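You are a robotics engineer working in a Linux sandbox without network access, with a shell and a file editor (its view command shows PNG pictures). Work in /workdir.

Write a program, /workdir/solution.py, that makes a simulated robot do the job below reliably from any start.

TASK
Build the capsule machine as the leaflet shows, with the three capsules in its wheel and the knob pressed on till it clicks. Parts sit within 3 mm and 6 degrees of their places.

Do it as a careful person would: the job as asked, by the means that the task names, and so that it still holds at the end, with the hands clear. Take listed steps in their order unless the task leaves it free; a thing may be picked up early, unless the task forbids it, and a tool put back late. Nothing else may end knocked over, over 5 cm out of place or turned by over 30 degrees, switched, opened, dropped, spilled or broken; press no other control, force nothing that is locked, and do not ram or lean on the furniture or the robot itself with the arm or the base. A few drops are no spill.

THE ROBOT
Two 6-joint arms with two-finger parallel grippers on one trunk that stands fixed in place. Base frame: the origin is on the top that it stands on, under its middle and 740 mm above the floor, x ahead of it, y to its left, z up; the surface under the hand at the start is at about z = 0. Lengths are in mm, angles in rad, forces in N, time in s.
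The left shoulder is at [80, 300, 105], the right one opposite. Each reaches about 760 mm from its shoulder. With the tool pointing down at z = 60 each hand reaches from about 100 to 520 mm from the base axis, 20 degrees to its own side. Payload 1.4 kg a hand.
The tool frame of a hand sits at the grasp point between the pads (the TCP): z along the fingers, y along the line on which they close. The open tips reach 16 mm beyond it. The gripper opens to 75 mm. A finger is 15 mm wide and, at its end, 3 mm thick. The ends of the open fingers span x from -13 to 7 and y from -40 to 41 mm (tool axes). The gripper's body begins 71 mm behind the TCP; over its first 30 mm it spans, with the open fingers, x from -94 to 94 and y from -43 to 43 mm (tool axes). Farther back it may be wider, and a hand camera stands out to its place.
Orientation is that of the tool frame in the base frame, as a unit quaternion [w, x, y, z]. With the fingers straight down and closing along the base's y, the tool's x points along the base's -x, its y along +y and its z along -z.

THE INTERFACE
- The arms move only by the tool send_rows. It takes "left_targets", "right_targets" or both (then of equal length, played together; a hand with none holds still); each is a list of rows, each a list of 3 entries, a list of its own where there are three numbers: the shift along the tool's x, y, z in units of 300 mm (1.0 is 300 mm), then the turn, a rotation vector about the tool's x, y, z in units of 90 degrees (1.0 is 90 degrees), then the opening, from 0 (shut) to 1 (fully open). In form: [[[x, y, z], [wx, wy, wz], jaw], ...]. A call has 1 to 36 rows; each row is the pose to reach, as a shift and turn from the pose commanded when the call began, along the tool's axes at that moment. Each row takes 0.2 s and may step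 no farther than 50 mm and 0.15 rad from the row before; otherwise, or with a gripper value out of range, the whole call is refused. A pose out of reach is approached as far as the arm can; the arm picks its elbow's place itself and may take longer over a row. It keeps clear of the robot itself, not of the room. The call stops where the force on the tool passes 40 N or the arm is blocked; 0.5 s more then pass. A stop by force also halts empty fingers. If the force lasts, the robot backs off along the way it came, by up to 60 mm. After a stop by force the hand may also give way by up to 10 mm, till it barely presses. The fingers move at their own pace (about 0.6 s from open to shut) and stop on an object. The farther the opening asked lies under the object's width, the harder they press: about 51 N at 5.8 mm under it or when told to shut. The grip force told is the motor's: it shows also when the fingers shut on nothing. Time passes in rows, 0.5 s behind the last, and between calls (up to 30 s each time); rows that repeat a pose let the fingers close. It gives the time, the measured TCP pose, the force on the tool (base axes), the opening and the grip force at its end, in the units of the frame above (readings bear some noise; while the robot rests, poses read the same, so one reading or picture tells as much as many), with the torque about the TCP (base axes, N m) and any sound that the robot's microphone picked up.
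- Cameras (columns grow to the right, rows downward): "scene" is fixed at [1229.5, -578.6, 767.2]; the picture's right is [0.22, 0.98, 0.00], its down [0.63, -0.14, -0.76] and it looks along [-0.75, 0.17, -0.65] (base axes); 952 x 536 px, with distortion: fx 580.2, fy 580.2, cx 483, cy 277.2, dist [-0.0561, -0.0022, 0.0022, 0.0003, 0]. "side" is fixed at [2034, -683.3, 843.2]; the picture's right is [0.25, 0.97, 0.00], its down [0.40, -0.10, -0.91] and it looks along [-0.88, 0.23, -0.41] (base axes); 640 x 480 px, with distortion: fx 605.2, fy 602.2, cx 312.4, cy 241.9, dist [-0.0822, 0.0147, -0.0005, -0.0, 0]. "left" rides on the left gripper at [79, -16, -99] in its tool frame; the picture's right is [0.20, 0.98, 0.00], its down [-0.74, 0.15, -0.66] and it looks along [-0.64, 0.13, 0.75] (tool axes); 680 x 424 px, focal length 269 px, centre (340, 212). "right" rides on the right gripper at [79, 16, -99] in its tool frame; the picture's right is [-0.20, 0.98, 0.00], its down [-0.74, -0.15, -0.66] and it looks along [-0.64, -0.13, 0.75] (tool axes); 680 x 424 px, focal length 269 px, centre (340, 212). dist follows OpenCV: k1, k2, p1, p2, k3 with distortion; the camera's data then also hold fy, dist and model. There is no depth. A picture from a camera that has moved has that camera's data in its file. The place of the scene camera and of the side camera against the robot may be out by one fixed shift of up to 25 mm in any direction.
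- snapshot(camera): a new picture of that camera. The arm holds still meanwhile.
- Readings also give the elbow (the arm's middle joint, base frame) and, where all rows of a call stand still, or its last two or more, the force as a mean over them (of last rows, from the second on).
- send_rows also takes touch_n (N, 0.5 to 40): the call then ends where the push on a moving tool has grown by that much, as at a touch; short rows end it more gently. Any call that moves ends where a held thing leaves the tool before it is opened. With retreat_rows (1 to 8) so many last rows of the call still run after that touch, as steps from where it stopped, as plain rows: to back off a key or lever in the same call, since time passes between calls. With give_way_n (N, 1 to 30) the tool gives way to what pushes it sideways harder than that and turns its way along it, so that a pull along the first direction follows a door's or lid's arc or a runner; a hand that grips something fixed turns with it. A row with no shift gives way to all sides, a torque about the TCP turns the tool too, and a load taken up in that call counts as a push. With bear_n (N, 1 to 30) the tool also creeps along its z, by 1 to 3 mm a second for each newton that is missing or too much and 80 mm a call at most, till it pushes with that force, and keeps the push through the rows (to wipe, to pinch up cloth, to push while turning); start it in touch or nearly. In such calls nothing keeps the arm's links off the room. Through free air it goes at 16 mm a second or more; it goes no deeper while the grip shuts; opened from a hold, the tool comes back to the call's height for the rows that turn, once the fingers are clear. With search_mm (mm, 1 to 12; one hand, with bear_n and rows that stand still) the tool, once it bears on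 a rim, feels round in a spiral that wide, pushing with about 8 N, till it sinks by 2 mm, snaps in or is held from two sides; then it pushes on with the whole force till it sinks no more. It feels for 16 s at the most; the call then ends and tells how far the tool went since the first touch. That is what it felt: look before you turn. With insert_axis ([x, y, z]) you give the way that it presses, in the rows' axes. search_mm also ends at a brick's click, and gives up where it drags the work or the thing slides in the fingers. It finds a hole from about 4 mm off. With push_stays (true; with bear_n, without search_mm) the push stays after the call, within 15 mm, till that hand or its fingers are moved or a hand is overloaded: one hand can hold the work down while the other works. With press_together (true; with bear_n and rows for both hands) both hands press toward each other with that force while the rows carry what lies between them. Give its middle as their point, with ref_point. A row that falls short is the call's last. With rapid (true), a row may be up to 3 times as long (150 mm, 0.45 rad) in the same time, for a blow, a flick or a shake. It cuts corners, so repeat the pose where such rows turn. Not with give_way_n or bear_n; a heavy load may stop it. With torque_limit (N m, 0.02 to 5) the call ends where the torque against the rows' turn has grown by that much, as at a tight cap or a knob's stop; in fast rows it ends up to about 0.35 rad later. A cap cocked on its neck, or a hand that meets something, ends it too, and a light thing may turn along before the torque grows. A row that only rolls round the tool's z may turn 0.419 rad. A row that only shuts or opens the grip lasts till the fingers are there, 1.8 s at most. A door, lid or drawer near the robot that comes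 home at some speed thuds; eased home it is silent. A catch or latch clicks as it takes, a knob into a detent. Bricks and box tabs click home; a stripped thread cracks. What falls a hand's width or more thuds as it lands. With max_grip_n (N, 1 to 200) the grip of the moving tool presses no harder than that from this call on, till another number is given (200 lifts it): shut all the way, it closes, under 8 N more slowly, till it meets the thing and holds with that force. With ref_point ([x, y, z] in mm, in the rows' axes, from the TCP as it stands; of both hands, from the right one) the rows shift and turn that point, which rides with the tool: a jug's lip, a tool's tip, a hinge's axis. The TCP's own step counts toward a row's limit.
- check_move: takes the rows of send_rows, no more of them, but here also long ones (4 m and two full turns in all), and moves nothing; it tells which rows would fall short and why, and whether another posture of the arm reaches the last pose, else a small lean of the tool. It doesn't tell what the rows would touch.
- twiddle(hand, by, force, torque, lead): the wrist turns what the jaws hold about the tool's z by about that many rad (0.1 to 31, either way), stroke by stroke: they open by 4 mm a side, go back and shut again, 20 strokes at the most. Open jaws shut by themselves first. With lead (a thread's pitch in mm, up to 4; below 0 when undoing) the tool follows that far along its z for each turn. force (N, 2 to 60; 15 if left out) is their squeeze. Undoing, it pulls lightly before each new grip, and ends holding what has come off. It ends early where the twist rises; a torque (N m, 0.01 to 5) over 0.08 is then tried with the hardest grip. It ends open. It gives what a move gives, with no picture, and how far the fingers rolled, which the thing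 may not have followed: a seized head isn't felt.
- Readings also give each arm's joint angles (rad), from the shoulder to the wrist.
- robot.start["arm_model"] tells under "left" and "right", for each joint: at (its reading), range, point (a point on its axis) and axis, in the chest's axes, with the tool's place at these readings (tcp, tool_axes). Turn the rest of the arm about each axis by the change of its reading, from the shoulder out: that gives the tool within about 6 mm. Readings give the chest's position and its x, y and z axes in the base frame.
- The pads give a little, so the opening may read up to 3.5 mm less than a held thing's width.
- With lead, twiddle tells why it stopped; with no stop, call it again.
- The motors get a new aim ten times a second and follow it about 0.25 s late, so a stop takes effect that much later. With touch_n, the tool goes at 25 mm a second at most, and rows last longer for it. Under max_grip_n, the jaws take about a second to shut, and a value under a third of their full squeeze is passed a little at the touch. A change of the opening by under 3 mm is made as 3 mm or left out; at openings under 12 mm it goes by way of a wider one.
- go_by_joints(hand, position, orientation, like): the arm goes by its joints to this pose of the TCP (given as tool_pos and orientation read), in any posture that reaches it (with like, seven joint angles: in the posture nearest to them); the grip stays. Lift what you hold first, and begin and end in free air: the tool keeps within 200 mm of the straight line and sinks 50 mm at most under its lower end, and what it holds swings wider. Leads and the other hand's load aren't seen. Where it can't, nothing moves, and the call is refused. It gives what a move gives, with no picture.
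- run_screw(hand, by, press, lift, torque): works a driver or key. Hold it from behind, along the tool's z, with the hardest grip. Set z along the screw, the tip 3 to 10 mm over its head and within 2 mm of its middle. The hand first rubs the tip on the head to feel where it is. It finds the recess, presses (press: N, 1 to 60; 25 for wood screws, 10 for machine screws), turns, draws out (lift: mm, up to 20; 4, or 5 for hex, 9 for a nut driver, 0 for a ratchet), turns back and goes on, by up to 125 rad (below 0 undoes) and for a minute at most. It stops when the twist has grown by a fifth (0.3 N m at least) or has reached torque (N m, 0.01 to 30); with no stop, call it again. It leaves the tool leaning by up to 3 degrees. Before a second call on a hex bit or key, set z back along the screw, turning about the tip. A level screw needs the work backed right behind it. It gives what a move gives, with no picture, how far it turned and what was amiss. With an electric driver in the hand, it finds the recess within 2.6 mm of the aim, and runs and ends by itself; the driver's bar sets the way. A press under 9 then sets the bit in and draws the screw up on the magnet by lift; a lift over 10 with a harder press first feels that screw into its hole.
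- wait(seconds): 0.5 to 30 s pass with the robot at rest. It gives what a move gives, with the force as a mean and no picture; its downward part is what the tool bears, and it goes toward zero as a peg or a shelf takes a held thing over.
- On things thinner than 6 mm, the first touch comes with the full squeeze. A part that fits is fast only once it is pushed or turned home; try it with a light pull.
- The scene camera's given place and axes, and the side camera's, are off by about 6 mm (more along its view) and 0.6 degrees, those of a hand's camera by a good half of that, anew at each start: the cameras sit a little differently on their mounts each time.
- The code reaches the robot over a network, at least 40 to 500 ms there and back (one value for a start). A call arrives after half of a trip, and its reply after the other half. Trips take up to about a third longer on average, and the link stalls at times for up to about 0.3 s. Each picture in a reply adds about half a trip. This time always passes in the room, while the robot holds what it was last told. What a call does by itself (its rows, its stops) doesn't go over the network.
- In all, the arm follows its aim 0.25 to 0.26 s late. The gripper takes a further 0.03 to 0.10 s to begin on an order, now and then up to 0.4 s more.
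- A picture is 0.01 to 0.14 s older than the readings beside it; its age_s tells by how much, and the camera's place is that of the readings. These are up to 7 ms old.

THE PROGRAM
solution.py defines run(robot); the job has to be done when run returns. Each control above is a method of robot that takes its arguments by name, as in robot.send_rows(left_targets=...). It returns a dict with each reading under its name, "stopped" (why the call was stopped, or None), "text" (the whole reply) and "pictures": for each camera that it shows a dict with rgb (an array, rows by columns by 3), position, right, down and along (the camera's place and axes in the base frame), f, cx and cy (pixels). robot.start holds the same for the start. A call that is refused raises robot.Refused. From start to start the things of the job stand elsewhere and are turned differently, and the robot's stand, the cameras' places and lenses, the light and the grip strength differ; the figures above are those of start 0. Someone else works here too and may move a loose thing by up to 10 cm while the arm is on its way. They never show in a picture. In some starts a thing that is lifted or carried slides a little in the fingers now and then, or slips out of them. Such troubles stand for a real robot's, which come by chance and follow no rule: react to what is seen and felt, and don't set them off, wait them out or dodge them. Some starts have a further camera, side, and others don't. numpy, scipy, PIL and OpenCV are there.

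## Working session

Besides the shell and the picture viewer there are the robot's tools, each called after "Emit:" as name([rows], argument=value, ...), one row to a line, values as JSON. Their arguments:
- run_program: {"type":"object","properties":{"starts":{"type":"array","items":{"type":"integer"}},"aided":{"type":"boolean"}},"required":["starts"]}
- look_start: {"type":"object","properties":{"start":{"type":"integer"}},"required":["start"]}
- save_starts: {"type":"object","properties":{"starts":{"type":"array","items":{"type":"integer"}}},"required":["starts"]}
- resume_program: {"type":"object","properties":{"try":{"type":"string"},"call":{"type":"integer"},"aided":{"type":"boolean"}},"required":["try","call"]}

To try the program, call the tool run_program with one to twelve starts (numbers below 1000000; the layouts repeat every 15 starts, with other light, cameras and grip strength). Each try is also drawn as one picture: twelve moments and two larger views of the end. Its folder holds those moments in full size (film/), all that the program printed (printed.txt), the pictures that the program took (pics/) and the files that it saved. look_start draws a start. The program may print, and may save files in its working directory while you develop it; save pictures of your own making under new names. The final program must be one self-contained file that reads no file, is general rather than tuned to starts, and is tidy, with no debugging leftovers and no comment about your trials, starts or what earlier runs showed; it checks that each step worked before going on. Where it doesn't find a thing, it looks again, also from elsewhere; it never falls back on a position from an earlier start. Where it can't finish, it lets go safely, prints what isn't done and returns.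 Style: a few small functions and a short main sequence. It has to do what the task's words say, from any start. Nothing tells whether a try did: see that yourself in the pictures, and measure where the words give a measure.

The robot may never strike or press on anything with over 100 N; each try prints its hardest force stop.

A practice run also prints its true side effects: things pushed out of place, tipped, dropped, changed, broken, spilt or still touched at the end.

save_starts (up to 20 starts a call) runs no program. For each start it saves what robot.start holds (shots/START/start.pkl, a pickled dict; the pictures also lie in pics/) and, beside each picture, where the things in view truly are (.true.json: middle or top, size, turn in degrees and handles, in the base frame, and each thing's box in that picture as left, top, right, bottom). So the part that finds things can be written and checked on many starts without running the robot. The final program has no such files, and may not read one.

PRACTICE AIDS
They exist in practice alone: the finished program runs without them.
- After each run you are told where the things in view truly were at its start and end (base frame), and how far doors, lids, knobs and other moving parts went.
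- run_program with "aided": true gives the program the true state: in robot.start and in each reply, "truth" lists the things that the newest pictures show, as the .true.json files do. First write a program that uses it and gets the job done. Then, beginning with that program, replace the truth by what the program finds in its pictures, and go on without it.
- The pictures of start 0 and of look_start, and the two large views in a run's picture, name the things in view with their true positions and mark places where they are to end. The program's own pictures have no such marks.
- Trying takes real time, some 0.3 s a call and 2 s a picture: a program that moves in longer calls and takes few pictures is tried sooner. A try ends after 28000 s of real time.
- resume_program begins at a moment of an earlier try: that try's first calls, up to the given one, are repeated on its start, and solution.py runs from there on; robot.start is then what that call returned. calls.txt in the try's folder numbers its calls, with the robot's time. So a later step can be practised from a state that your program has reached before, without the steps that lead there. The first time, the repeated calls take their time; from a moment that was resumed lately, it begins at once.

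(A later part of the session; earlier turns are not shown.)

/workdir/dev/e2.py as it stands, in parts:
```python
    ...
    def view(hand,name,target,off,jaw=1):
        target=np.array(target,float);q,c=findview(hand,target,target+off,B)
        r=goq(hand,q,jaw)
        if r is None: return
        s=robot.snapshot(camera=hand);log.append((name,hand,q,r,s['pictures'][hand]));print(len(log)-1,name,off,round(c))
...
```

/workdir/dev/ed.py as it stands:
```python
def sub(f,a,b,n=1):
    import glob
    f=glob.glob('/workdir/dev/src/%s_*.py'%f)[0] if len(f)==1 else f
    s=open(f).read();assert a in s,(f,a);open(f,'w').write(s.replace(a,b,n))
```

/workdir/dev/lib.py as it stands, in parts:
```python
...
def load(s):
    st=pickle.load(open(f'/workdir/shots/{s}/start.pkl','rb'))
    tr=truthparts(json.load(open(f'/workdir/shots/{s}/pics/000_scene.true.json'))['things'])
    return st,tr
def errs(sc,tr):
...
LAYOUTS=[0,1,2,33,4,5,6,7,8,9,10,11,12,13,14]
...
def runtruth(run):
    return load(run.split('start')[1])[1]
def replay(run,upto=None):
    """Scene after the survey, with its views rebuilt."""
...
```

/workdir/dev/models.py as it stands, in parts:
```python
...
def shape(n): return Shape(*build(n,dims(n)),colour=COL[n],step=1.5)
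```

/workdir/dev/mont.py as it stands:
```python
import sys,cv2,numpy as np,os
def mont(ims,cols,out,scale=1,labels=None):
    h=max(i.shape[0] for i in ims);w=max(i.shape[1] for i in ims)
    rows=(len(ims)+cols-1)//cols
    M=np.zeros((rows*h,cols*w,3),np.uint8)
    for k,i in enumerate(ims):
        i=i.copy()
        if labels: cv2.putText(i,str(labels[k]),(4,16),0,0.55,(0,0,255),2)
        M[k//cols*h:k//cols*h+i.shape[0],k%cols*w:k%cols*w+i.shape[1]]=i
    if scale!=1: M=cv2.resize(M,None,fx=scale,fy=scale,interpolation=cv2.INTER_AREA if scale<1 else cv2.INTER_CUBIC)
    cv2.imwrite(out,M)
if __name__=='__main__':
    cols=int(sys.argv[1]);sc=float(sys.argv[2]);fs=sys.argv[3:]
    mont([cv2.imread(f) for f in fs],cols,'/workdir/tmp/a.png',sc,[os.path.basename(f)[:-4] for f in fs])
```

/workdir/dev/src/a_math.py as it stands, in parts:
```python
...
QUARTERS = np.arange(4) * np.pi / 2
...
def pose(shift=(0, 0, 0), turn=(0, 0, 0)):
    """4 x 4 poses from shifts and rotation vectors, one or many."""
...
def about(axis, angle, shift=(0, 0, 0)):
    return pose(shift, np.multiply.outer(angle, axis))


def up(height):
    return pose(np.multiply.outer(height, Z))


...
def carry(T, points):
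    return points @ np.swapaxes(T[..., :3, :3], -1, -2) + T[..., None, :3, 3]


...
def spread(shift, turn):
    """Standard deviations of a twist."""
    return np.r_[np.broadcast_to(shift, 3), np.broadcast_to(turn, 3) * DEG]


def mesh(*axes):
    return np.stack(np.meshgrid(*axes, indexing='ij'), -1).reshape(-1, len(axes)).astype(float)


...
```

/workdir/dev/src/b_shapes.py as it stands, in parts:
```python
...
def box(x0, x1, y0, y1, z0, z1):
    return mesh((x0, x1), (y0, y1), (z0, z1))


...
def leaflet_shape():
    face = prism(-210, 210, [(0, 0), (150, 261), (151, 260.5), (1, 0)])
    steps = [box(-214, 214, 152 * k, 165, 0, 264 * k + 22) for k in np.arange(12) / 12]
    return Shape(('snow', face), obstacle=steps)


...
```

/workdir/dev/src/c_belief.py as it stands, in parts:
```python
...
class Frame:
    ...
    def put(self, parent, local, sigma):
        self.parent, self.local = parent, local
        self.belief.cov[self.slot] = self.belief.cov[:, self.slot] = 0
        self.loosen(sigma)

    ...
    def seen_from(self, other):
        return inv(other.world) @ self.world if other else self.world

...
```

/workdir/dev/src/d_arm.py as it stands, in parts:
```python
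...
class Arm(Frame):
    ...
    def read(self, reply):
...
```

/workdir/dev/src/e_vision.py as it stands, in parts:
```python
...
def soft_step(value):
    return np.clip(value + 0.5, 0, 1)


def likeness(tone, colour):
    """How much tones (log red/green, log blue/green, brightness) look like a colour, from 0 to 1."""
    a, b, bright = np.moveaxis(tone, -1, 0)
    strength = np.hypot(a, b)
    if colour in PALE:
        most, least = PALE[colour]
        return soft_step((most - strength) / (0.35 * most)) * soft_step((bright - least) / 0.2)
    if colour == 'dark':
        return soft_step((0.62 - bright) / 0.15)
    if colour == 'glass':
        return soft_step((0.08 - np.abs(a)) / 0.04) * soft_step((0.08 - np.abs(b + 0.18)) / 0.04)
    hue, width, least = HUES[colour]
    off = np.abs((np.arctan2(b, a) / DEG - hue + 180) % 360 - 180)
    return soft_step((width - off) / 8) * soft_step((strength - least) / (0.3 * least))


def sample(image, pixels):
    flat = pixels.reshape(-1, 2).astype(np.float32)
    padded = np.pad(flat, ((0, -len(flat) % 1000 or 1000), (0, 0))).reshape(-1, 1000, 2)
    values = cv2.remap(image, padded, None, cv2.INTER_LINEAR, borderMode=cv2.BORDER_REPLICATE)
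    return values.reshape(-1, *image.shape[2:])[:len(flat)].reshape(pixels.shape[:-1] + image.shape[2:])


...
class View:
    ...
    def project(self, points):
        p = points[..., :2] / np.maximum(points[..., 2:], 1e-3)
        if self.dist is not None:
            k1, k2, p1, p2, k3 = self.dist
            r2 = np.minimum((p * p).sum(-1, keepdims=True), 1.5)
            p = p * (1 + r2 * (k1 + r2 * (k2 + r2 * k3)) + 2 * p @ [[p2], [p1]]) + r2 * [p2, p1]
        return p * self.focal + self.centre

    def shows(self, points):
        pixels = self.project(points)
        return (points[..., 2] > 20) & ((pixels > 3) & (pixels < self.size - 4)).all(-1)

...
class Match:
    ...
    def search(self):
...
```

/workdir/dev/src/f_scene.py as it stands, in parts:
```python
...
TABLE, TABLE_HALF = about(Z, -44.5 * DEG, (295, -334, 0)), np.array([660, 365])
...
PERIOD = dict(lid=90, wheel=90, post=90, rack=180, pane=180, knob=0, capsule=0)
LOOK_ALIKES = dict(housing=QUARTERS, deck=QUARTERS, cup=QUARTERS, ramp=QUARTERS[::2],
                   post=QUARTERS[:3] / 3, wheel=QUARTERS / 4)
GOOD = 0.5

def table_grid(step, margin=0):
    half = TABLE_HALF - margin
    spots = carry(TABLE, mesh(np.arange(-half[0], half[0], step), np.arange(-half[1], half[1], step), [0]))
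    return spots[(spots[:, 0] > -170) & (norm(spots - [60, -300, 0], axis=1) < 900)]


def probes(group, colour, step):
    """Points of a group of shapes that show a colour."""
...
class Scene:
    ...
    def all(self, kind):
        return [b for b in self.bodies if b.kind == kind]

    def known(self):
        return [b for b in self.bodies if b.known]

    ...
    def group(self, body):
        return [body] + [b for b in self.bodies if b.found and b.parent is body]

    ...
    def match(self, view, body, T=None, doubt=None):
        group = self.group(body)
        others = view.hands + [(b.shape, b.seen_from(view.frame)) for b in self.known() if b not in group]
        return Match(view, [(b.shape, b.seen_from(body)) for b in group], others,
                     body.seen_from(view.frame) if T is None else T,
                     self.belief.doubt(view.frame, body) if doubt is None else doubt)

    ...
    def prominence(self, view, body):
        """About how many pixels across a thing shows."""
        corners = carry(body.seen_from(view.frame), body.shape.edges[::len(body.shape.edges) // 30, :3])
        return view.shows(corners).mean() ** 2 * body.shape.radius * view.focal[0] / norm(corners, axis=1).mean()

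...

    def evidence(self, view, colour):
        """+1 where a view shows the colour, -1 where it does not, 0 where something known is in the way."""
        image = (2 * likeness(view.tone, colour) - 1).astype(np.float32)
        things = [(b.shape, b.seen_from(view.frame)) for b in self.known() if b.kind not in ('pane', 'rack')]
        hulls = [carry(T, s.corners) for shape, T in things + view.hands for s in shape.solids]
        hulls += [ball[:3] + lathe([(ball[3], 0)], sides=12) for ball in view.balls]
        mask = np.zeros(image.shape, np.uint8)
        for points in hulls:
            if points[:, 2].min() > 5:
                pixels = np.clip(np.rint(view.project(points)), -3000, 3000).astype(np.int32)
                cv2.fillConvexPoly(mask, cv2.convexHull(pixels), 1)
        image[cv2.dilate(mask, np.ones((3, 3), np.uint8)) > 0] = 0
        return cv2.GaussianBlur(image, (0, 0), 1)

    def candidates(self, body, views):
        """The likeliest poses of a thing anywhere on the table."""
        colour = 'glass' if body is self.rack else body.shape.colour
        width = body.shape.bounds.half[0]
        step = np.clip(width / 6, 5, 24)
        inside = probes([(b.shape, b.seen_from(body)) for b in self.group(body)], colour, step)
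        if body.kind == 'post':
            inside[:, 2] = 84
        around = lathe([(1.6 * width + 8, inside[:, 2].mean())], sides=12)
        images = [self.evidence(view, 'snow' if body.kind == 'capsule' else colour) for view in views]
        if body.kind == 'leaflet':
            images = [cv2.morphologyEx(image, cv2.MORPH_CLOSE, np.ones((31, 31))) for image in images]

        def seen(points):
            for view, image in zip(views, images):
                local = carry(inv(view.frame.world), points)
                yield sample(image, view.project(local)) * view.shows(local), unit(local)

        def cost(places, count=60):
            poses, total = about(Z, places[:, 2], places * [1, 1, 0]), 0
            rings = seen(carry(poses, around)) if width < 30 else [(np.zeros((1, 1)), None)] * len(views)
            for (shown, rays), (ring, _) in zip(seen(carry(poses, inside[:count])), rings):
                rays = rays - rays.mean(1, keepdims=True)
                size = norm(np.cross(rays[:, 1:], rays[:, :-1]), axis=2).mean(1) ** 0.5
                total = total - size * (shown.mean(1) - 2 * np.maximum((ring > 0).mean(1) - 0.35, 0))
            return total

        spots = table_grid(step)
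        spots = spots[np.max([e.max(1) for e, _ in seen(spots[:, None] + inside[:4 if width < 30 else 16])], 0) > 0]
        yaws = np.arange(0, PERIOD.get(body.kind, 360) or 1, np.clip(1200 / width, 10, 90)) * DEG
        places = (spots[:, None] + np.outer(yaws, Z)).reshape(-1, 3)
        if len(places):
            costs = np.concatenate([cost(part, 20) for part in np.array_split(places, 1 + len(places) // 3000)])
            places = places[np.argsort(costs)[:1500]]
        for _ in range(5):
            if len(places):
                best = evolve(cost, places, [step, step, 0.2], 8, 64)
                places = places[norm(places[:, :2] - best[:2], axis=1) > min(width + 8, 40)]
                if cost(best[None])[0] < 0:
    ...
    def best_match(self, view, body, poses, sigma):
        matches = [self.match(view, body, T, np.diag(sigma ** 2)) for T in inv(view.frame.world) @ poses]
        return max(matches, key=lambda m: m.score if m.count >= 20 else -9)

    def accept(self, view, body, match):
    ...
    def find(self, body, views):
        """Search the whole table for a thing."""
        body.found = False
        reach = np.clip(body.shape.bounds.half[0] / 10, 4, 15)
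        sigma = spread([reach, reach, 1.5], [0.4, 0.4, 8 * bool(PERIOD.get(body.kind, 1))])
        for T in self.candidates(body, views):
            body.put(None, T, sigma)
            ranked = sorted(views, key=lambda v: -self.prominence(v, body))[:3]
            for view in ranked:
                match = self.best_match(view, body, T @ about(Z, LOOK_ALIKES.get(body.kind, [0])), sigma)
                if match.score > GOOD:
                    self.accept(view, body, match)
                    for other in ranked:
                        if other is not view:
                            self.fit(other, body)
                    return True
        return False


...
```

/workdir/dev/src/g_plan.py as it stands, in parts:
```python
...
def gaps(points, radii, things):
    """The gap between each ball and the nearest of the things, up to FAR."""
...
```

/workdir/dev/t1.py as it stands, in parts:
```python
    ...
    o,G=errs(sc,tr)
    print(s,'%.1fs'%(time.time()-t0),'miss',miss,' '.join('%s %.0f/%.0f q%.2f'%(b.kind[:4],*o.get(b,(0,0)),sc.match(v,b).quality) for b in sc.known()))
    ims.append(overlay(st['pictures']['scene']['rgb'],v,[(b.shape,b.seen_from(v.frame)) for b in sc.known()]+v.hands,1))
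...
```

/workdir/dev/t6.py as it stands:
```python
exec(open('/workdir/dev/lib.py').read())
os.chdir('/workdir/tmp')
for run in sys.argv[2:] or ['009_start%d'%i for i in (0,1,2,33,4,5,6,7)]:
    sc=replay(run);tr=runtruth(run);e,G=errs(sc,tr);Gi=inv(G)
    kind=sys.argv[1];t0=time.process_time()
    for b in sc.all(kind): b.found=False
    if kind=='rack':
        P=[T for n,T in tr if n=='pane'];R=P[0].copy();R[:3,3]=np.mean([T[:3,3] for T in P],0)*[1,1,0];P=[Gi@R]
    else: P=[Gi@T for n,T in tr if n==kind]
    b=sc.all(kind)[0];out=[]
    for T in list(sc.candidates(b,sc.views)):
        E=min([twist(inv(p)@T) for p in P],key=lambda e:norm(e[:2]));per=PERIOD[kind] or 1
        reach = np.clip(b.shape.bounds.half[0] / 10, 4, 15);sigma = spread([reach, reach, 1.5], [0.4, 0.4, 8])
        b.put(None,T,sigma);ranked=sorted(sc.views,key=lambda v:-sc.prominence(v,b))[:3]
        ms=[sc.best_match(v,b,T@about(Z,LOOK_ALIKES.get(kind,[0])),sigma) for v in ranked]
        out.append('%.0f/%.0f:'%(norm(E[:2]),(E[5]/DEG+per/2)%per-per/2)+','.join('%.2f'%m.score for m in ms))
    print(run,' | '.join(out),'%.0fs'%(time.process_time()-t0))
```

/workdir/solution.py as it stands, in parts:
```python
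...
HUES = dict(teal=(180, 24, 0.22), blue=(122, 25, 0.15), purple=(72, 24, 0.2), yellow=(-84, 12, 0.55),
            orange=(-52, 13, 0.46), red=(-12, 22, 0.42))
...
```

View /workdir/tmp/a.png

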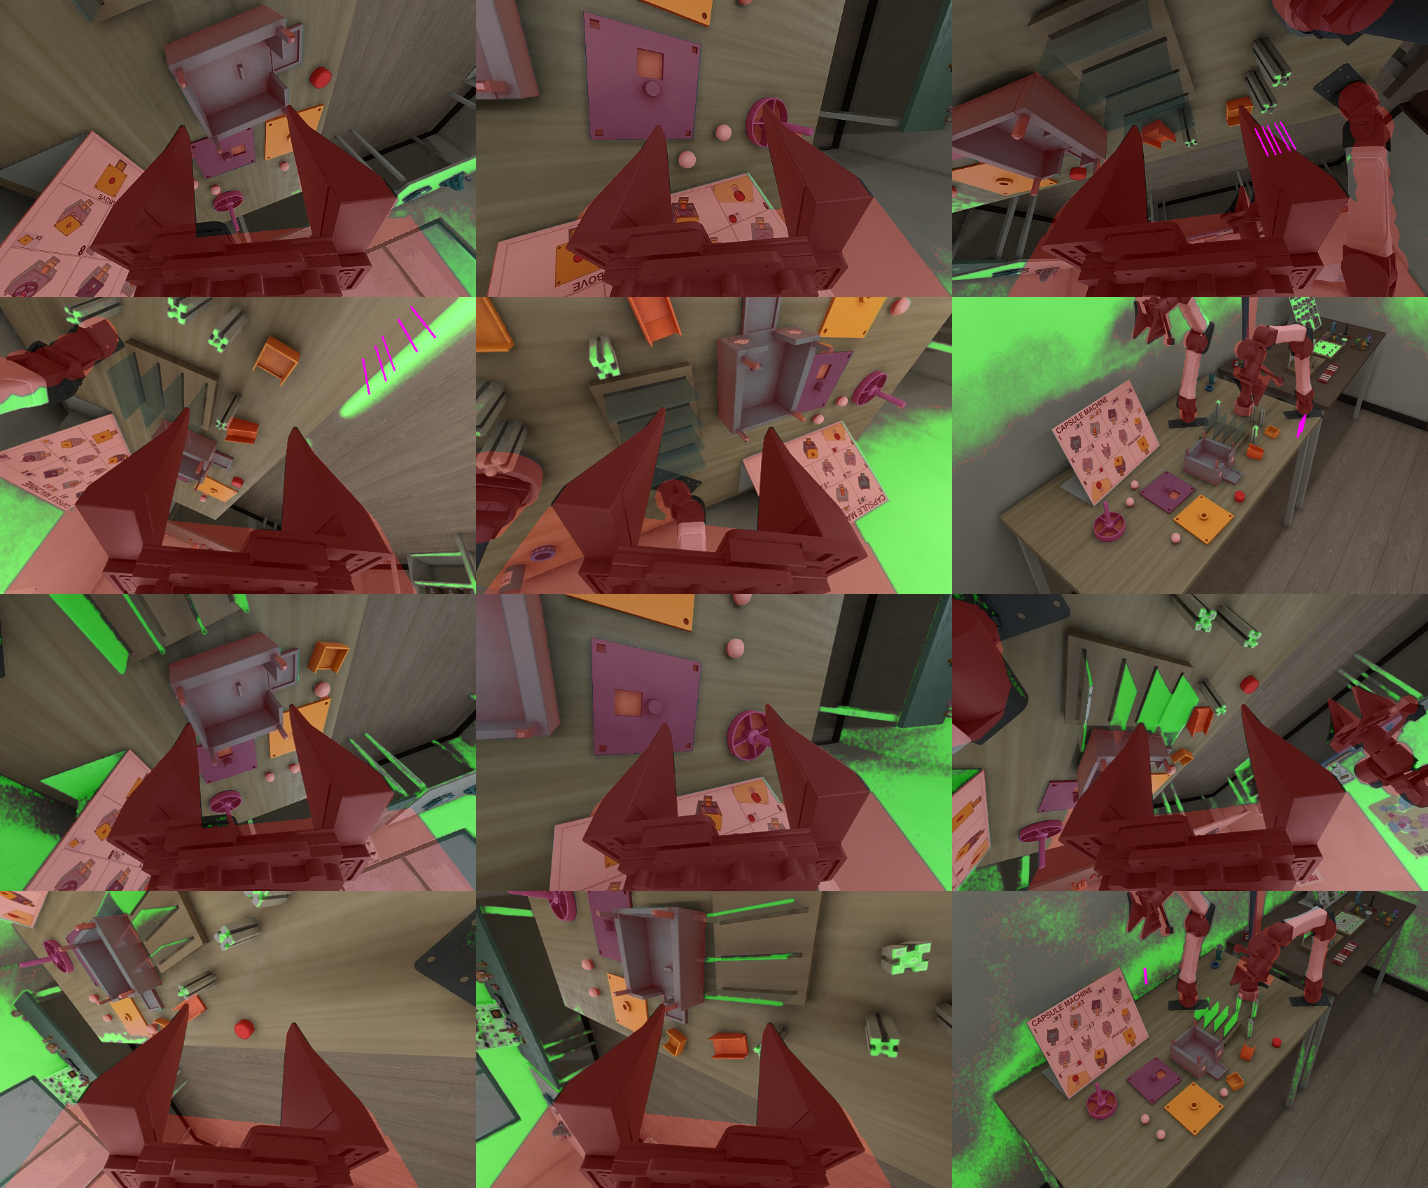

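```bash
cd /workdir; python - <<'E'
exec(open('dev/ed.py').read())
sub('f',"""        image[cv2.dilate(mask, np.ones((3, 3), np.uint8)) > 0] = 0
""","""        image[cv2.dilate(mask, np.ones((3, 3), np.uint8)) > 0] = 0
        if colour not in HUES and body.kind != 'leaflet':
            T, pixels = inv(TABLE) @ view.frame.world, mesh(*map(np.arange, view.size[::-1]))[:, ::-1]
            rays = np.c_[(pixels - view.centre) / view.focal, np.ones(len(pixels))] @ T[:3, :3].T
            hits = T[:2, 3] + rays[:, :2] * T[2, 3] / np.maximum(-rays[:, 2:], 1e-3)
            image *= (np.abs(hits) < TABLE_HALF - 10).all(1).reshape(image.shape)
""")
sub('f',"def evidence(self, view, colour):","def evidence(self, view, body, colour):")
sub('f',"self.evidence(view, 'snow'","self.evidence(view, body, 'snow'")
sub('f',".mean(1) ** 0.5",".mean(1) ** 0.25")
sub('f',"""        spots = table_grid(step)
""","""        spots = table_grid(step)
        things = [(b.shape, b.world) for b in self.known()]
        spots = spots[gaps(spots + 5 * Z, np.full(len(spots), min(width / 2, 30)), things) > 0]
""")
E
python dev/t6.py post > tmp/o1.txt & python dev/t6.py rack; wait; cat tmp/o1.txt
```

```text
009_start0 5/2:0.71,0.73,0.67 | 762/17:0.12,0.11,-inf | 500/82:0.12,0.13,-inf | 887/-55:0.10,0.09,-inf | 799/-58:0.12,0.12,-inf 3s
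009_start1 409/-46:-inf,-inf,0.17 | 411/-45:0.74,0.77,0.16 | 469/-43:-inf,-inf,-inf | 401/-49:0.70,0.69,0.15 | 375/-62:0.15,0.12,0.30 3s
009_start2 73/-21:0.25,0.56,0.52 | 128/-28:0.25,0.32,0.31 | 43/-83:0.21,0.20,0.25 | 121/20:0.24,0.42,0.34 | 77/-1:0.31,0.30,0.38 3s
009_start33 3/3:0.69,0.74,0.73 | 49/-79:0.22,0.26,0.20 | 46/6:0.50,0.55,0.57 | 89/-82:0.15,0.21,0.20 | 57/1:0.51,0.49,0.58 3s
009_start4 469/4:-inf,-inf,0.11 | 459/-39:-inf,-inf,0.07 | 469/55:0.12,-inf,-inf | 446/82:0.24,-inf,-inf | 506/-52:0.11,-inf,-inf 3s
009_start5 423/24:-inf,-inf,0.16 | 455/53:-inf,-inf,0.16 | 388/-28:-inf,-inf,0.10 | 776/-90:0.08,0.09,-inf | 683/-88:0.09,0.10,-inf 3s
009_start6 13/1:0.75,0.74,0.67 | 54/-10:0.49,0.49,0.49 | 14/-59:0.17,0.13,0.20 | 43/-7:0.51,0.53,0.57 | 28/-14:0.71,0.66,0.40 3s
009_start7 60/87:0.22,0.19,0.17 | 2/0:0.70,0.72,0.67 | 41/41:0.16,0.20,0.21 | 51/77:0.18,0.15,0.23 | 93/81:0.24,0.19,0.22 3s
009_start0 0/-1:0.76,0.79,0.73 | 640/40:0.10,0.11,0.09 | 624/-43:0.07,0.07,0.05 | 15/21:0.72,-inf,0.61 | 355/-3:0.21,0.13,-inf 3s
009_start1 8/-45:0.76,0.56,0.75 | 728/-35:0.15,-inf,0.23 | 713/-37:0.17,-inf,0.16 | 701/-38:0.15,-inf,0.09 | 3/5:0.69,0.70,-inf 3s
009_start2 725/-15:0.08,0.15,0.13 | 10/42:0.79,0.75,0.74 | 2/24:0.80,0.73,0.73 | 672/-36:-inf,0.16,0.17 | 653/-34:-inf,0.18,0.17 3s
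009_start33 2/4:0.82,0.78,-inf | 1/5:0.79,-inf,0.73 | 2/-2:0.77,0.74,0.82 | 3/-2:0.78,0.76,0.83 | 683/-9:0.09,0.09,0.17 3s
009_start4 519/-4:0.09,0.08,-inf | 525/-4:0.08,0.07,-inf | 4/-0:0.71,0.70,0.79 | 303/-30:0.15,0.26,0.19 | 714/-11:0.19,0.16,0.15 3s
009_start5 8/-43:0.73,0.70,0.63 | 456/-10:0.09,0.21,0.14 | 660/-16:0.08,0.10,-inf | 440/-15:0.06,0.21,0.10 | 279/44:0.22,0.26,0.24 3s
009_start6 8/-43:0.73,0.70,0.75 | 9/42:-inf,0.75,0.75 | 693/31:0.19,0.16,0.18 | 688/28:0.19,0.15,0.16 | 681/37:0.19,0.17,0.18 3s
009_start7 4/0:0.83,0.79,0.77 | 2/27:0.80,0.82,0.71 | 582/-18:0.08,0.08,0.15 | 589/11:0.09,0.08,0.16 | 131/-3:0.07,-inf,-inf 3s
```

```bash
cd /workdir; cat > dev/t7.py <<'E'
exec(open('/workdir/dev/lib.py').read())
os.chdir('/workdir/tmp')
ims=[]
for run,kind,col in (('009_start1','post','ivory'),('009_start1','rack','glass'),('009_start4','post','ivory'),('009_start5','rack','glass')):
    sc=replay(run)
    for b in sc.all(kind): b.found=False
    b=sc.all(kind)[0];C=list(sc.candidates(b,sc.views));print(run,kind,[(inv(TABLE)@T)[:2,3].round() for T in C],(inv(TABLE)@sc.all('leaflet')[0].world)[:2,3].round())
    L=[]
    for v in sc.views[1:]:
        e=sc.evidence(v,b,col);im=v.rgb[...,::-1].astype(float)*.8
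        im[...,1]+=np.maximum(e,0)*120;im[...,2]+=(np.abs(e)<.01)*40
        im=np.clip(im,0,255).astype(np.uint8);n=0
        for T in C:
            p=carry(inv(v.frame.world)@T,np.array([[0,0,0],[0,0,84.]]))
            if v.shows(p).any(): a,c=v.project(p).astype(int);cv2.line(im,tuple(a),tuple(c),(255,0,255),2);n+=max(0,sample(e,v.project(p))[1])+.01
        L.append((-n,v.n,cv2.resize(im,(476,297))))
    ims+=[x[2] for x in sorted(L)[:3]]
mont(ims,3,'/workdir/tmp/a.png')
E
python dev/t7.py
```

```text
009_start1 post [array([-309.,  -14.]), array([ 417., -124.]), array([ 404., -106.]), array([393., -91.]), array([-362.,  -61.])] [ 247. -131.]
009_start1 rack [array([  31., -304.]), array([  34., -305.]), array([  80., -344.]), array([  26., -298.]), array([  19., -272.])] [ 247. -131.]
009_start4 post [array([293., 295.]), array([299., 297.]), array([-391.,  105.]), array([ 64., 306.]), array([ 430., -116.])] [ 291. -136.]
009_start5 rack [array([  21., -315.]), array([  79., -313.]), array([  -8., -291.]), array([ 461., -365.]), array([ 347., -365.])] [ 221. -105.]
```

View /workdir/tmp/a.png

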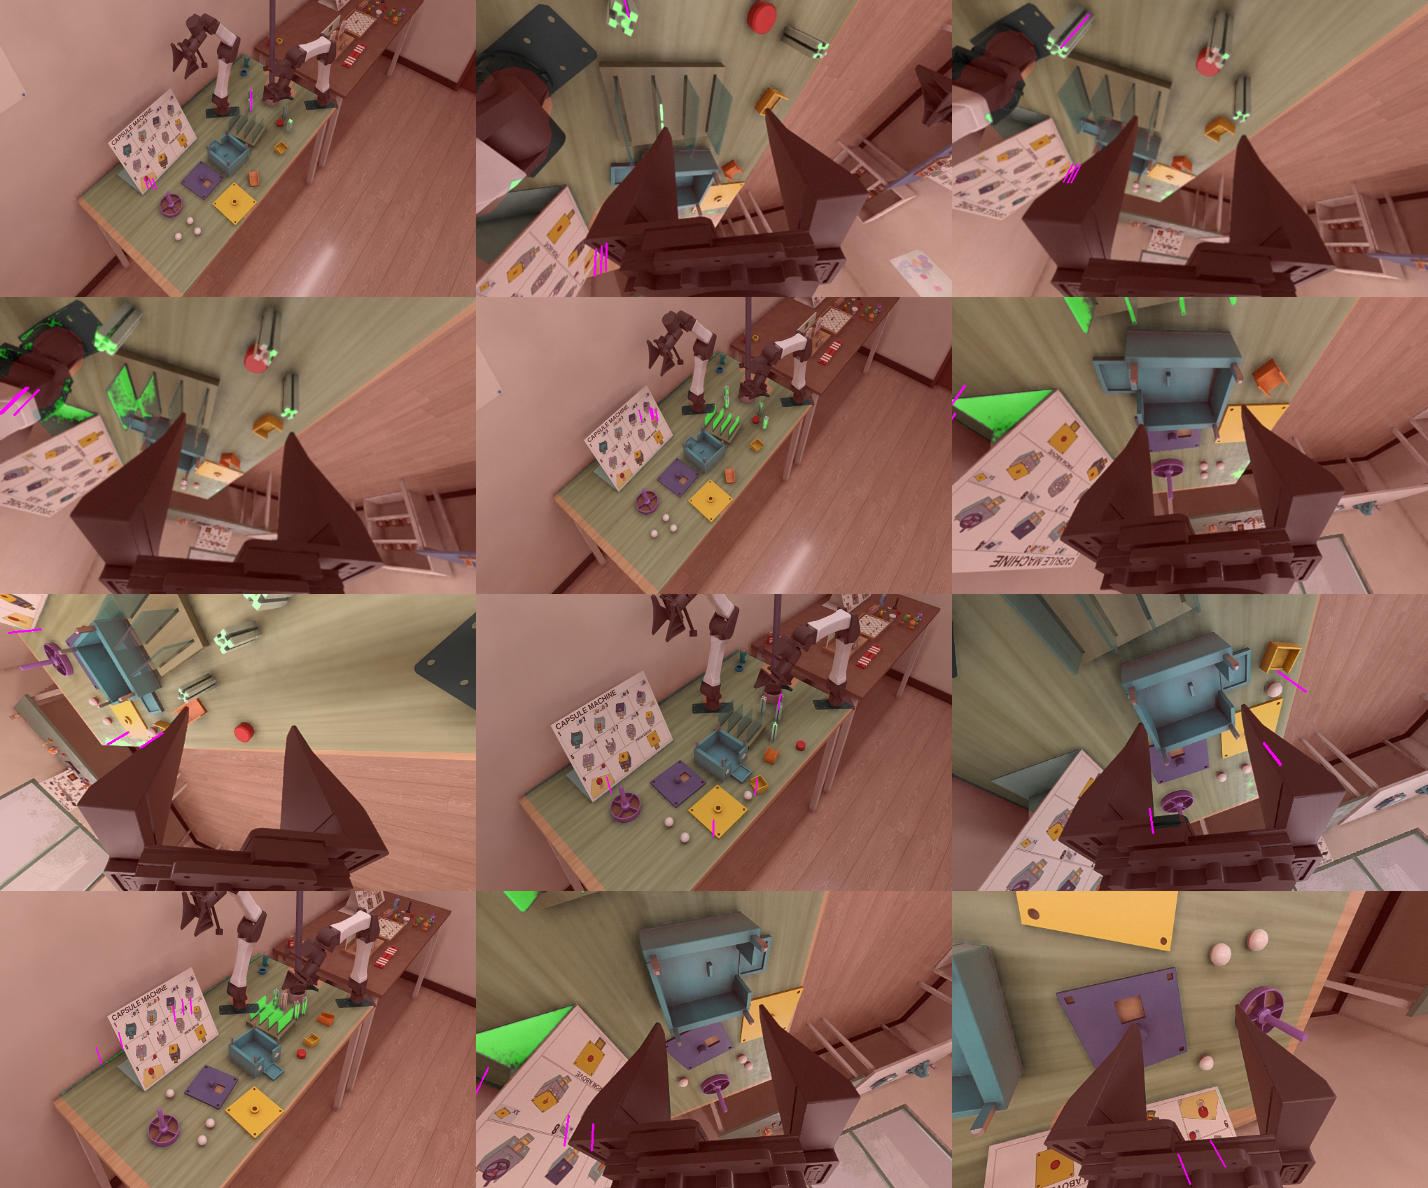

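```bash
cd /workdir; python - <<'E'
exec(open('dev/ed.py').read())
sub('b',"box(-214, 214, 152 * k, 165, 0, 264 * k + 22)","box(-214, 214, 152 * k, 300 - 135 * k, 0, 264 * k + 22)")
sub('f',"for s in shape.solids]\n        hulls +=","for s in shape.blocks]\n        hulls +=")
sub('f',"np.full(len(spots), min(width / 2, 30))","np.full(len(spots), 0.7 * body.shape.bounds.half[:2].min())")
sub('f',"""        if body.kind == 'leaflet':
            images = [cv2.morphologyEx(image, cv2.MORPH_CLOSE, np.ones((31, 31))) for image in images]
""","""        if body.kind in ('leaflet', 'post'):
            images = [cv2.morphologyEx(image, cv2.MORPH_CLOSE, np.ones((int(4 + width / 8),) * 2)) for image in images]
""")
sub('f',"places * [1, 1, 0]), 0\n","places * [1, 1, 0]), []\n")
sub('f',"""                total = total - size * (shown.mean(1) - 2 * np.maximum((ring > 0).mean(1) - 0.35, 0))
            return total
""","""                votes.append(size * (np.maximum(shown.mean(1), -0.4) - 2 * np.maximum((ring > 0).mean(1) - 0.35, 0)))
            return 0.7 * np.max(votes, 0) - np.sum(votes, 0)
""")
sub('f',"poses, total =","poses, votes =")
sub('f',"""        return max(matches, key=lambda m: m.score if m.count >= 20 else -9)
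""","""        enough = max(20, self.prominence(view, body))
        return max([m for m in matches if m.count >= enough and m.score > GOOD], key=lambda m: m.score, default=None)
""")
sub('f',"                if match.score > GOOD:\n                    self.accept","                if match:\n                    self.accept")
E
sed -i "s/'%.2f'%m.score for m in ms/'%.2f'%m.score if m else '-' for m in ms/" dev/t6.py
python dev/t6.py post > tmp/o1.txt & python dev/t6.py rack; wait; cat tmp/o1.txt
```

```text
009_start0 526/-55:-,-,- | 499/84:-,-,- | 935/-57:-,-,- | 986/-66:-,-,- | 892/-52:-,-,- 3s
009_start1 462/42:-,-,- | 445/10:-,-,- | 442/12:-,-,- | 463/39:-,-,- | 445/11:-,-,- 3s
009_start2 127/-28:-,-,- | 85/-37:-,-,- | 10/-50:-,-,- | 118/-35:-,-,- | 53/-79:-,-,- 3s
009_start33 3/4:0.68,0.72,0.73 | 49/-79:-,-,- | 47/6:-,0.55,0.56 | 57/2:0.51,-,0.59 | 968/-58:-,-,- 3s
009_start4 477/61:-,-,- | 426/45:-,-,- | 462/77:-,-,- | 445/-79:-,-,- | 439/-79:-,-,- 3s
009_start5 372/-6:-,-,- | 400/60:-,-,- | 396/-60:-,-,- | 854/77:-,-,- | 432/77:-,-,- 2s
009_start6 4/5:0.75,0.74,0.68 | 28/-13:0.72,0.66,- | 71/-32:-,-,- | 43/-8:0.51,0.51,0.57 | 26/-30:-,-,- 3s
009_start7 2/0:0.70,0.72,0.69 | 64/84:-,-,- | 40/39:-,-,- | 425/80:-,-,- | 444/-74:-,-,- 3s
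009_start0 4/1:0.77,0.77,0.72 | 16/9:0.52,-,0.62 | 640/40:-,-,- | 358/-29:-,-,- | 635/40:-,-,- 3s
009_start1 2/2:0.76,0.63,0.75 | 3/-17:0.71,0.69,- | 615/39:-,-,- | 4/4:0.73,0.71,0.75 | 617/35:-,-,- 3s
009_start2 725/-14:-,-,- | 10/-43:0.80,0.75,0.73 | 3/30:0.81,0.73,0.75 | 563/37:-,-,- | 544/9:-,-,- 3s
009_start33 1/6:0.78,-,0.74 | 1/22:0.81,0.80,- | 1/-0:0.76,0.73,0.82 | 2/-2:0.78,0.76,0.82 | 180/-43:-,-,- 2s
009_start4 527/-9:-,-,- | 4/-1:0.69,0.68,0.79 | 3/-6:0.71,0.84,0.80 | 304/25:-,-,- | 535/-11:-,-,- 3s
009_start5 8/-43:0.73,0.71,0.62 | 455/-11:-,-,- | 440/-16:-,-,- | 438/-6:-,-,- | 438/-2:-,-,- 3s
009_start6 2/-1:0.74,0.70,0.80 | 6/-20:-,0.80,0.75 | 136/30:-,-,- | 170/21:-,-,- | 139/38:-,-,- 2s
009_start7 5/3:0.83,0.78,0.77 | 91/11:-,-,- | 583/-18:-,-,- | 589/11:-,-,- | 131/-1:-,-,- 3s
```

```bash
cd /workdir; cat > dev/t8.py <<'E'
exec(open('/workdir/dev/lib.py').read())
os.chdir('/workdir/tmp')
for run in ['009_start%d'%i for i in (0,1,4,5)]:
    sc=replay(run);tr=runtruth(run);e,G=errs(sc,tr);Gi=inv(G)
    P=[T for n,T in tr if n=='pane'];R=P[0].copy();R[:3,3]=np.mean([T[:3,3] for T in P],0)*[1,1,0];R=Gi@R
    b=sc.rack;b.found=False;b.put(None,R,spread(1,1))
    ins=probes([(x.shape,x.seen_from(b)) for x in sc.group(b)],'glass',12)
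    for v in sc.views[1:]:
        p=carry(b.seen_from(v.frame),ins);ev=sample(sc.evidence(v,b,'glass'),v.project(p))*v.shows(p);k=np.abs(ev)>.01
        if k.sum()>10:
            t=sample(v.tone,v.project(p))[k];print(run,v.n,k.sum(),'%.2f'%ev[k].mean(),np.quantile(t,[.15,.5,.85],axis=0).T.round(2).tolist())
E
python dev/t8.py
```

```text
009_start0 2 51 0.18 [[-0.07, 0.01, 0.12], [-0.22, -0.19, -0.15], [0.53, 0.74, 0.87]]
009_start0 4 53 0.34 [[-0.11, -0.0, 0.07], [-0.21, -0.18, -0.14], [0.5, 0.77, 0.87]]
009_start0 5 47 -0.40 [[0.05, 0.11, 0.18], [-0.32, -0.26, -0.23], [0.62, 0.74, 0.87]]
009_start0 6 57 -0.28 [[0.03, 0.09, 0.17], [-0.29, -0.24, -0.16], [0.55, 0.66, 0.82]]
009_start0 7 54 0.12 [[0.01, 0.06, 0.15], [-0.24, -0.2, -0.18], [0.66, 0.78, 0.87]]
009_start1 4 53 -0.23 [[-0.01, 0.1, 0.18], [-0.28, -0.24, -0.21], [0.57, 0.72, 0.85]]
009_start1 5 47 -0.41 [[0.01, 0.1, 0.19], [-0.3, -0.26, -0.22], [0.63, 0.77, 0.82]]
009_start1 6 22 -0.41 [[0.04, 0.13, 0.18], [-0.31, -0.25, -0.22], [0.59, 0.64, 0.75]]
009_start1 7 60 0.17 [[0.02, 0.05, 0.15], [-0.23, -0.2, -0.17], [0.63, 0.74, 0.85]]
009_start4 2 22 0.21 [[-0.01, 0.06, 0.12], [-0.22, -0.2, -0.16], [0.52, 0.65, 0.8]]
009_start4 4 55 -0.09 [[-0.02, 0.08, 0.18], [-0.28, -0.23, -0.19], [0.5, 0.66, 0.76]]
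009_start4 5 25 -0.39 [[0.03, 0.1, 0.16], [-0.28, -0.25, -0.21], [0.62, 0.71, 0.81]]
009_start4 6 43 -0.27 [[0.01, 0.1, 0.18], [-0.29, -0.24, -0.14], [0.52, 0.64, 0.74]]
009_start4 7 60 0.39 [[0.0, 0.04, 0.12], [-0.21, -0.18, -0.16], [0.57, 0.72, 0.8]]
009_start5 4 56 -0.04 [[0.02, 0.06, 0.16], [-0.31, -0.25, -0.22], [0.59, 0.91, 1.03]]
009_start5 5 38 -0.21 [[-0.03, 0.09, 0.11], [-0.28, -0.22, -0.21], [0.65, 0.72, 0.8]]
009_start5 6 45 -0.27 [[0.01, 0.1, 0.17], [-0.27, -0.25, -0.18], [0.61, 0.72, 0.8]]
009_start5 7 58 0.49 [[-0.03, 0.01, 0.07], [-0.19, -0.17, -0.12], [0.58, 0.72, 0.79]]
```

```bash
cd /workdir; python - <<'E'
exec(open('dev/ed.py').read())
sub('e',"""        return soft_step((0.08 - np.abs(a)) / 0.04) * soft_step((0.08 - np.abs(b + 0.18)) / 0.04)
""","""        green = soft_step((0.1 - np.abs(a + 0.02)) / 0.04) * soft_step((0.09 - np.abs(b + 0.18)) / 0.04)
        return np.maximum(green, 0.55 * soft_step((0.88 - bright) / 0.1))
""")
sub('f',"""LOOK_ALIKES = dict(housing=QUARTERS, deck=QUARTERS, cup=QUARTERS, ramp=QUARTERS[::2],
                   post=QUARTERS[:3] / 3, wheel=QUARTERS / 4)
""","""LOOK_ALIKES = {kind: about(Z, yaws) for kind, yaws in dict(
    housing=QUARTERS, deck=QUARTERS, cup=QUARTERS, ramp=QUARTERS[::2], post=QUARTERS[:3] / 3, wheel=QUARTERS / 4).items()}
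LOOK_ALIKES['rack'] = pose(mesh([0], [-50, 0, 50], [0]))
""")
sub('f',"T @ about(Z, LOOK_ALIKES.get(body.kind, [0]))","T @ LOOK_ALIKES.get(body.kind, up([0]))")
E
sed -i "s/T@about(Z,LOOK_ALIKES.get(kind,\[0\]))/T@LOOK_ALIKES.get(kind,up([0]))/" dev/t6.py
python dev/t6.py capsule > tmp/o1.txt & python dev/t6.py rack; wait; cat tmp/o1.txt
```

```text
009_start0 4/1:0.70,0.72,0.67 | 32/4:0.59,0.65,0.59 | 49/1:0.70,0.72,0.67 | 20/1:0.67,0.64,0.70 | 50/-0:0.72,0.67,0.70 5s
009_start1 2/-1:0.67,0.66,0.80 | 18/-0:0.65,0.65,0.76 | 28/-1:0.62,0.62,0.74 | 407/43:-,-,- | 531/-80:-,-,- 4s
009_start2 10/-1:0.68,0.63,0.78 | 1/-1:0.69,0.62,0.78 | 44/-2:-,-,0.53 | 7/-1:0.69,0.60,0.77 | 73/-28:-,0.52,- 4s
009_start33 2/1:0.69,0.74,0.72 | 50/1:0.74,0.73,0.76 | 49/-2:0.74,0.69,0.73 | 23/-49:-,-,- | 47/36:-,-,- 4s
009_start4 1/0:0.71,0.83,0.81 | 49/-1:0.71,0.82,0.81 | 51/-0:0.69,0.71,0.83 | 32/-10:-,0.74,0.73 | 11/4:0.71,0.82,0.80 4s
009_start5 3/-1:0.66,0.68,0.78 | 51/0:0.65,0.67,0.66 | 45/-4:-,-,0.58 | 43/-85:-,-,- | 88/-82:-,-,- 5s
009_start6 2/2:0.76,0.73,0.68 | 1/1:0.75,0.74,0.69 | 16/-3:0.75,0.73,0.66 | 24/-26:-,-,- | 51/6:0.67,0.75,0.74 4s
009_start7 3/0:0.70,0.72,0.68 | 13/0:0.68,0.71,0.68 | 4/1:0.69,0.72,0.69 | 30/6:0.52,0.53,0.64 | 61/-73:-,-,- 5s
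009_start0 1/-0:0.82,0.82,0.72 | 1/-0:0.83,0.83,0.75 | 2/0:0.84,0.83,0.75 | 728/0:-,-,- | 732/-0:-,-,- 2s
009_start1 2/0:0.79,0.87,0.87 | 2/-0:0.84,0.87,0.87 | 2/0:0.79,0.88,0.87 1s
009_start2 2/-0:0.80,0.86,0.86 | 2/0:0.78,0.84,0.85 | 2/-0:0.77,0.86,0.86 | 851/0:-,-,- | 883/0:-,-,- 1s
009_start33 2/0:0.86,0.86,0.76 | 2/-0:0.76,0.85,0.85 | 4/0:0.83,0.82,0.82 1s
009_start4 1/0:0.78,0.85,0.85 | 2/0:0.79,0.83,0.83 | 3/0:0.86,0.85,0.71 | 210/-0:-,-,- 2s
009_start5 4/-0:0.82,0.84,0.83 | 3/0:0.84,0.80,0.80 | 4/-0:0.84,0.84,0.84 1s
009_start6 2/-0:0.83,0.82,0.82 | 0/-0:0.86,0.81,0.81 | 1/-0:0.82,0.81,0.79 1s
009_start7 1/0:0.82,0.80,0.82 | 2/0:0.84,0.78,0.80 | 2/-0:0.79,0.78,0.79 | 808/0:-,-,- 1s
```

```bash
cd /workdir; cat > dev/t9.py <<'E'
exec(open('/workdir/dev/lib.py').read())
os.chdir('/workdir/tmp')
for run in sys.argv[1:]:
    sc=replay(run);tr=runtruth(run);t0=time.process_time()
    for k in ('rack','post','capsule','cup','ramp','knob'):
        for b in sc.all(k): b.found=False
    ok=search(sc,sc.views);e,G=errs(sc,tr)
    print(run,ok,'missing',[b.kind for b in sc.bodies if not b.known],' '.join('%s %.0f/%.0f'%(b.kind[:3],*x) for b,x in e.items() if x[0]>3.5 or abs(x[1])>4),'%.0fs'%(time.process_time()-t0))
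E
python dev/t9.py 009_start{0,1,2,33} > tmp/o1.txt & python dev/t9.py 009_start{4,5,6,7}; wait; cat tmp/o1.txt
```

```text
009_start4 False missing ['post'] pos 3/-5 14s
009_start5 False missing ['post', 'post', 'post']  11s
009_start6 False missing ['post'] pos 4/1 11s
009_start7 False missing ['post', 'post']  12s
009_start0 False missing ['post'] pos 6/-23 15s
009_start1 False missing ['post'] pos 9/-41 pos 4/-0 14s
009_start2 False missing ['post'] pos 171/-37 13s
009_start33 True missing []  11s
```

```bash
cd /workdir; cat > dev/t10.py <<'E'
exec(open('/workdir/dev/lib.py').read())
D={}
for s in LAYOUTS:
    for n,T in load(s)[1]: D.setdefault(n,[]).append((inv(TABLE)@T)[:2,3])
for n,v in D.items(): print(n,len(v),np.min(v,0).round(),np.median(v,0).round(),np.max(v,0).round())
E
python dev/t10.py
```

```text
housing 15 [-102.    8.] [13. 90.] [ 28. 208.]
ramp 15 [-383. -119.] [-128.  247.] [ 46. 299.]
cup 15 [-354.  201.] [-191.  278.] [ 27. 314.]
deck 15 [121. -30.] [220.  53.] [245.  77.]
wheel 15 [369. -21.] [431.  42.] [512. 223.]
capsule 45 [ 79. -49.] [396. 174.] [509. 328.]
post 60 [-428.  -80.] [-326.  110.] [-210.  254.]
pane 60 [-281.  -28.] [-193.   82.] [-149.  227.]
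```

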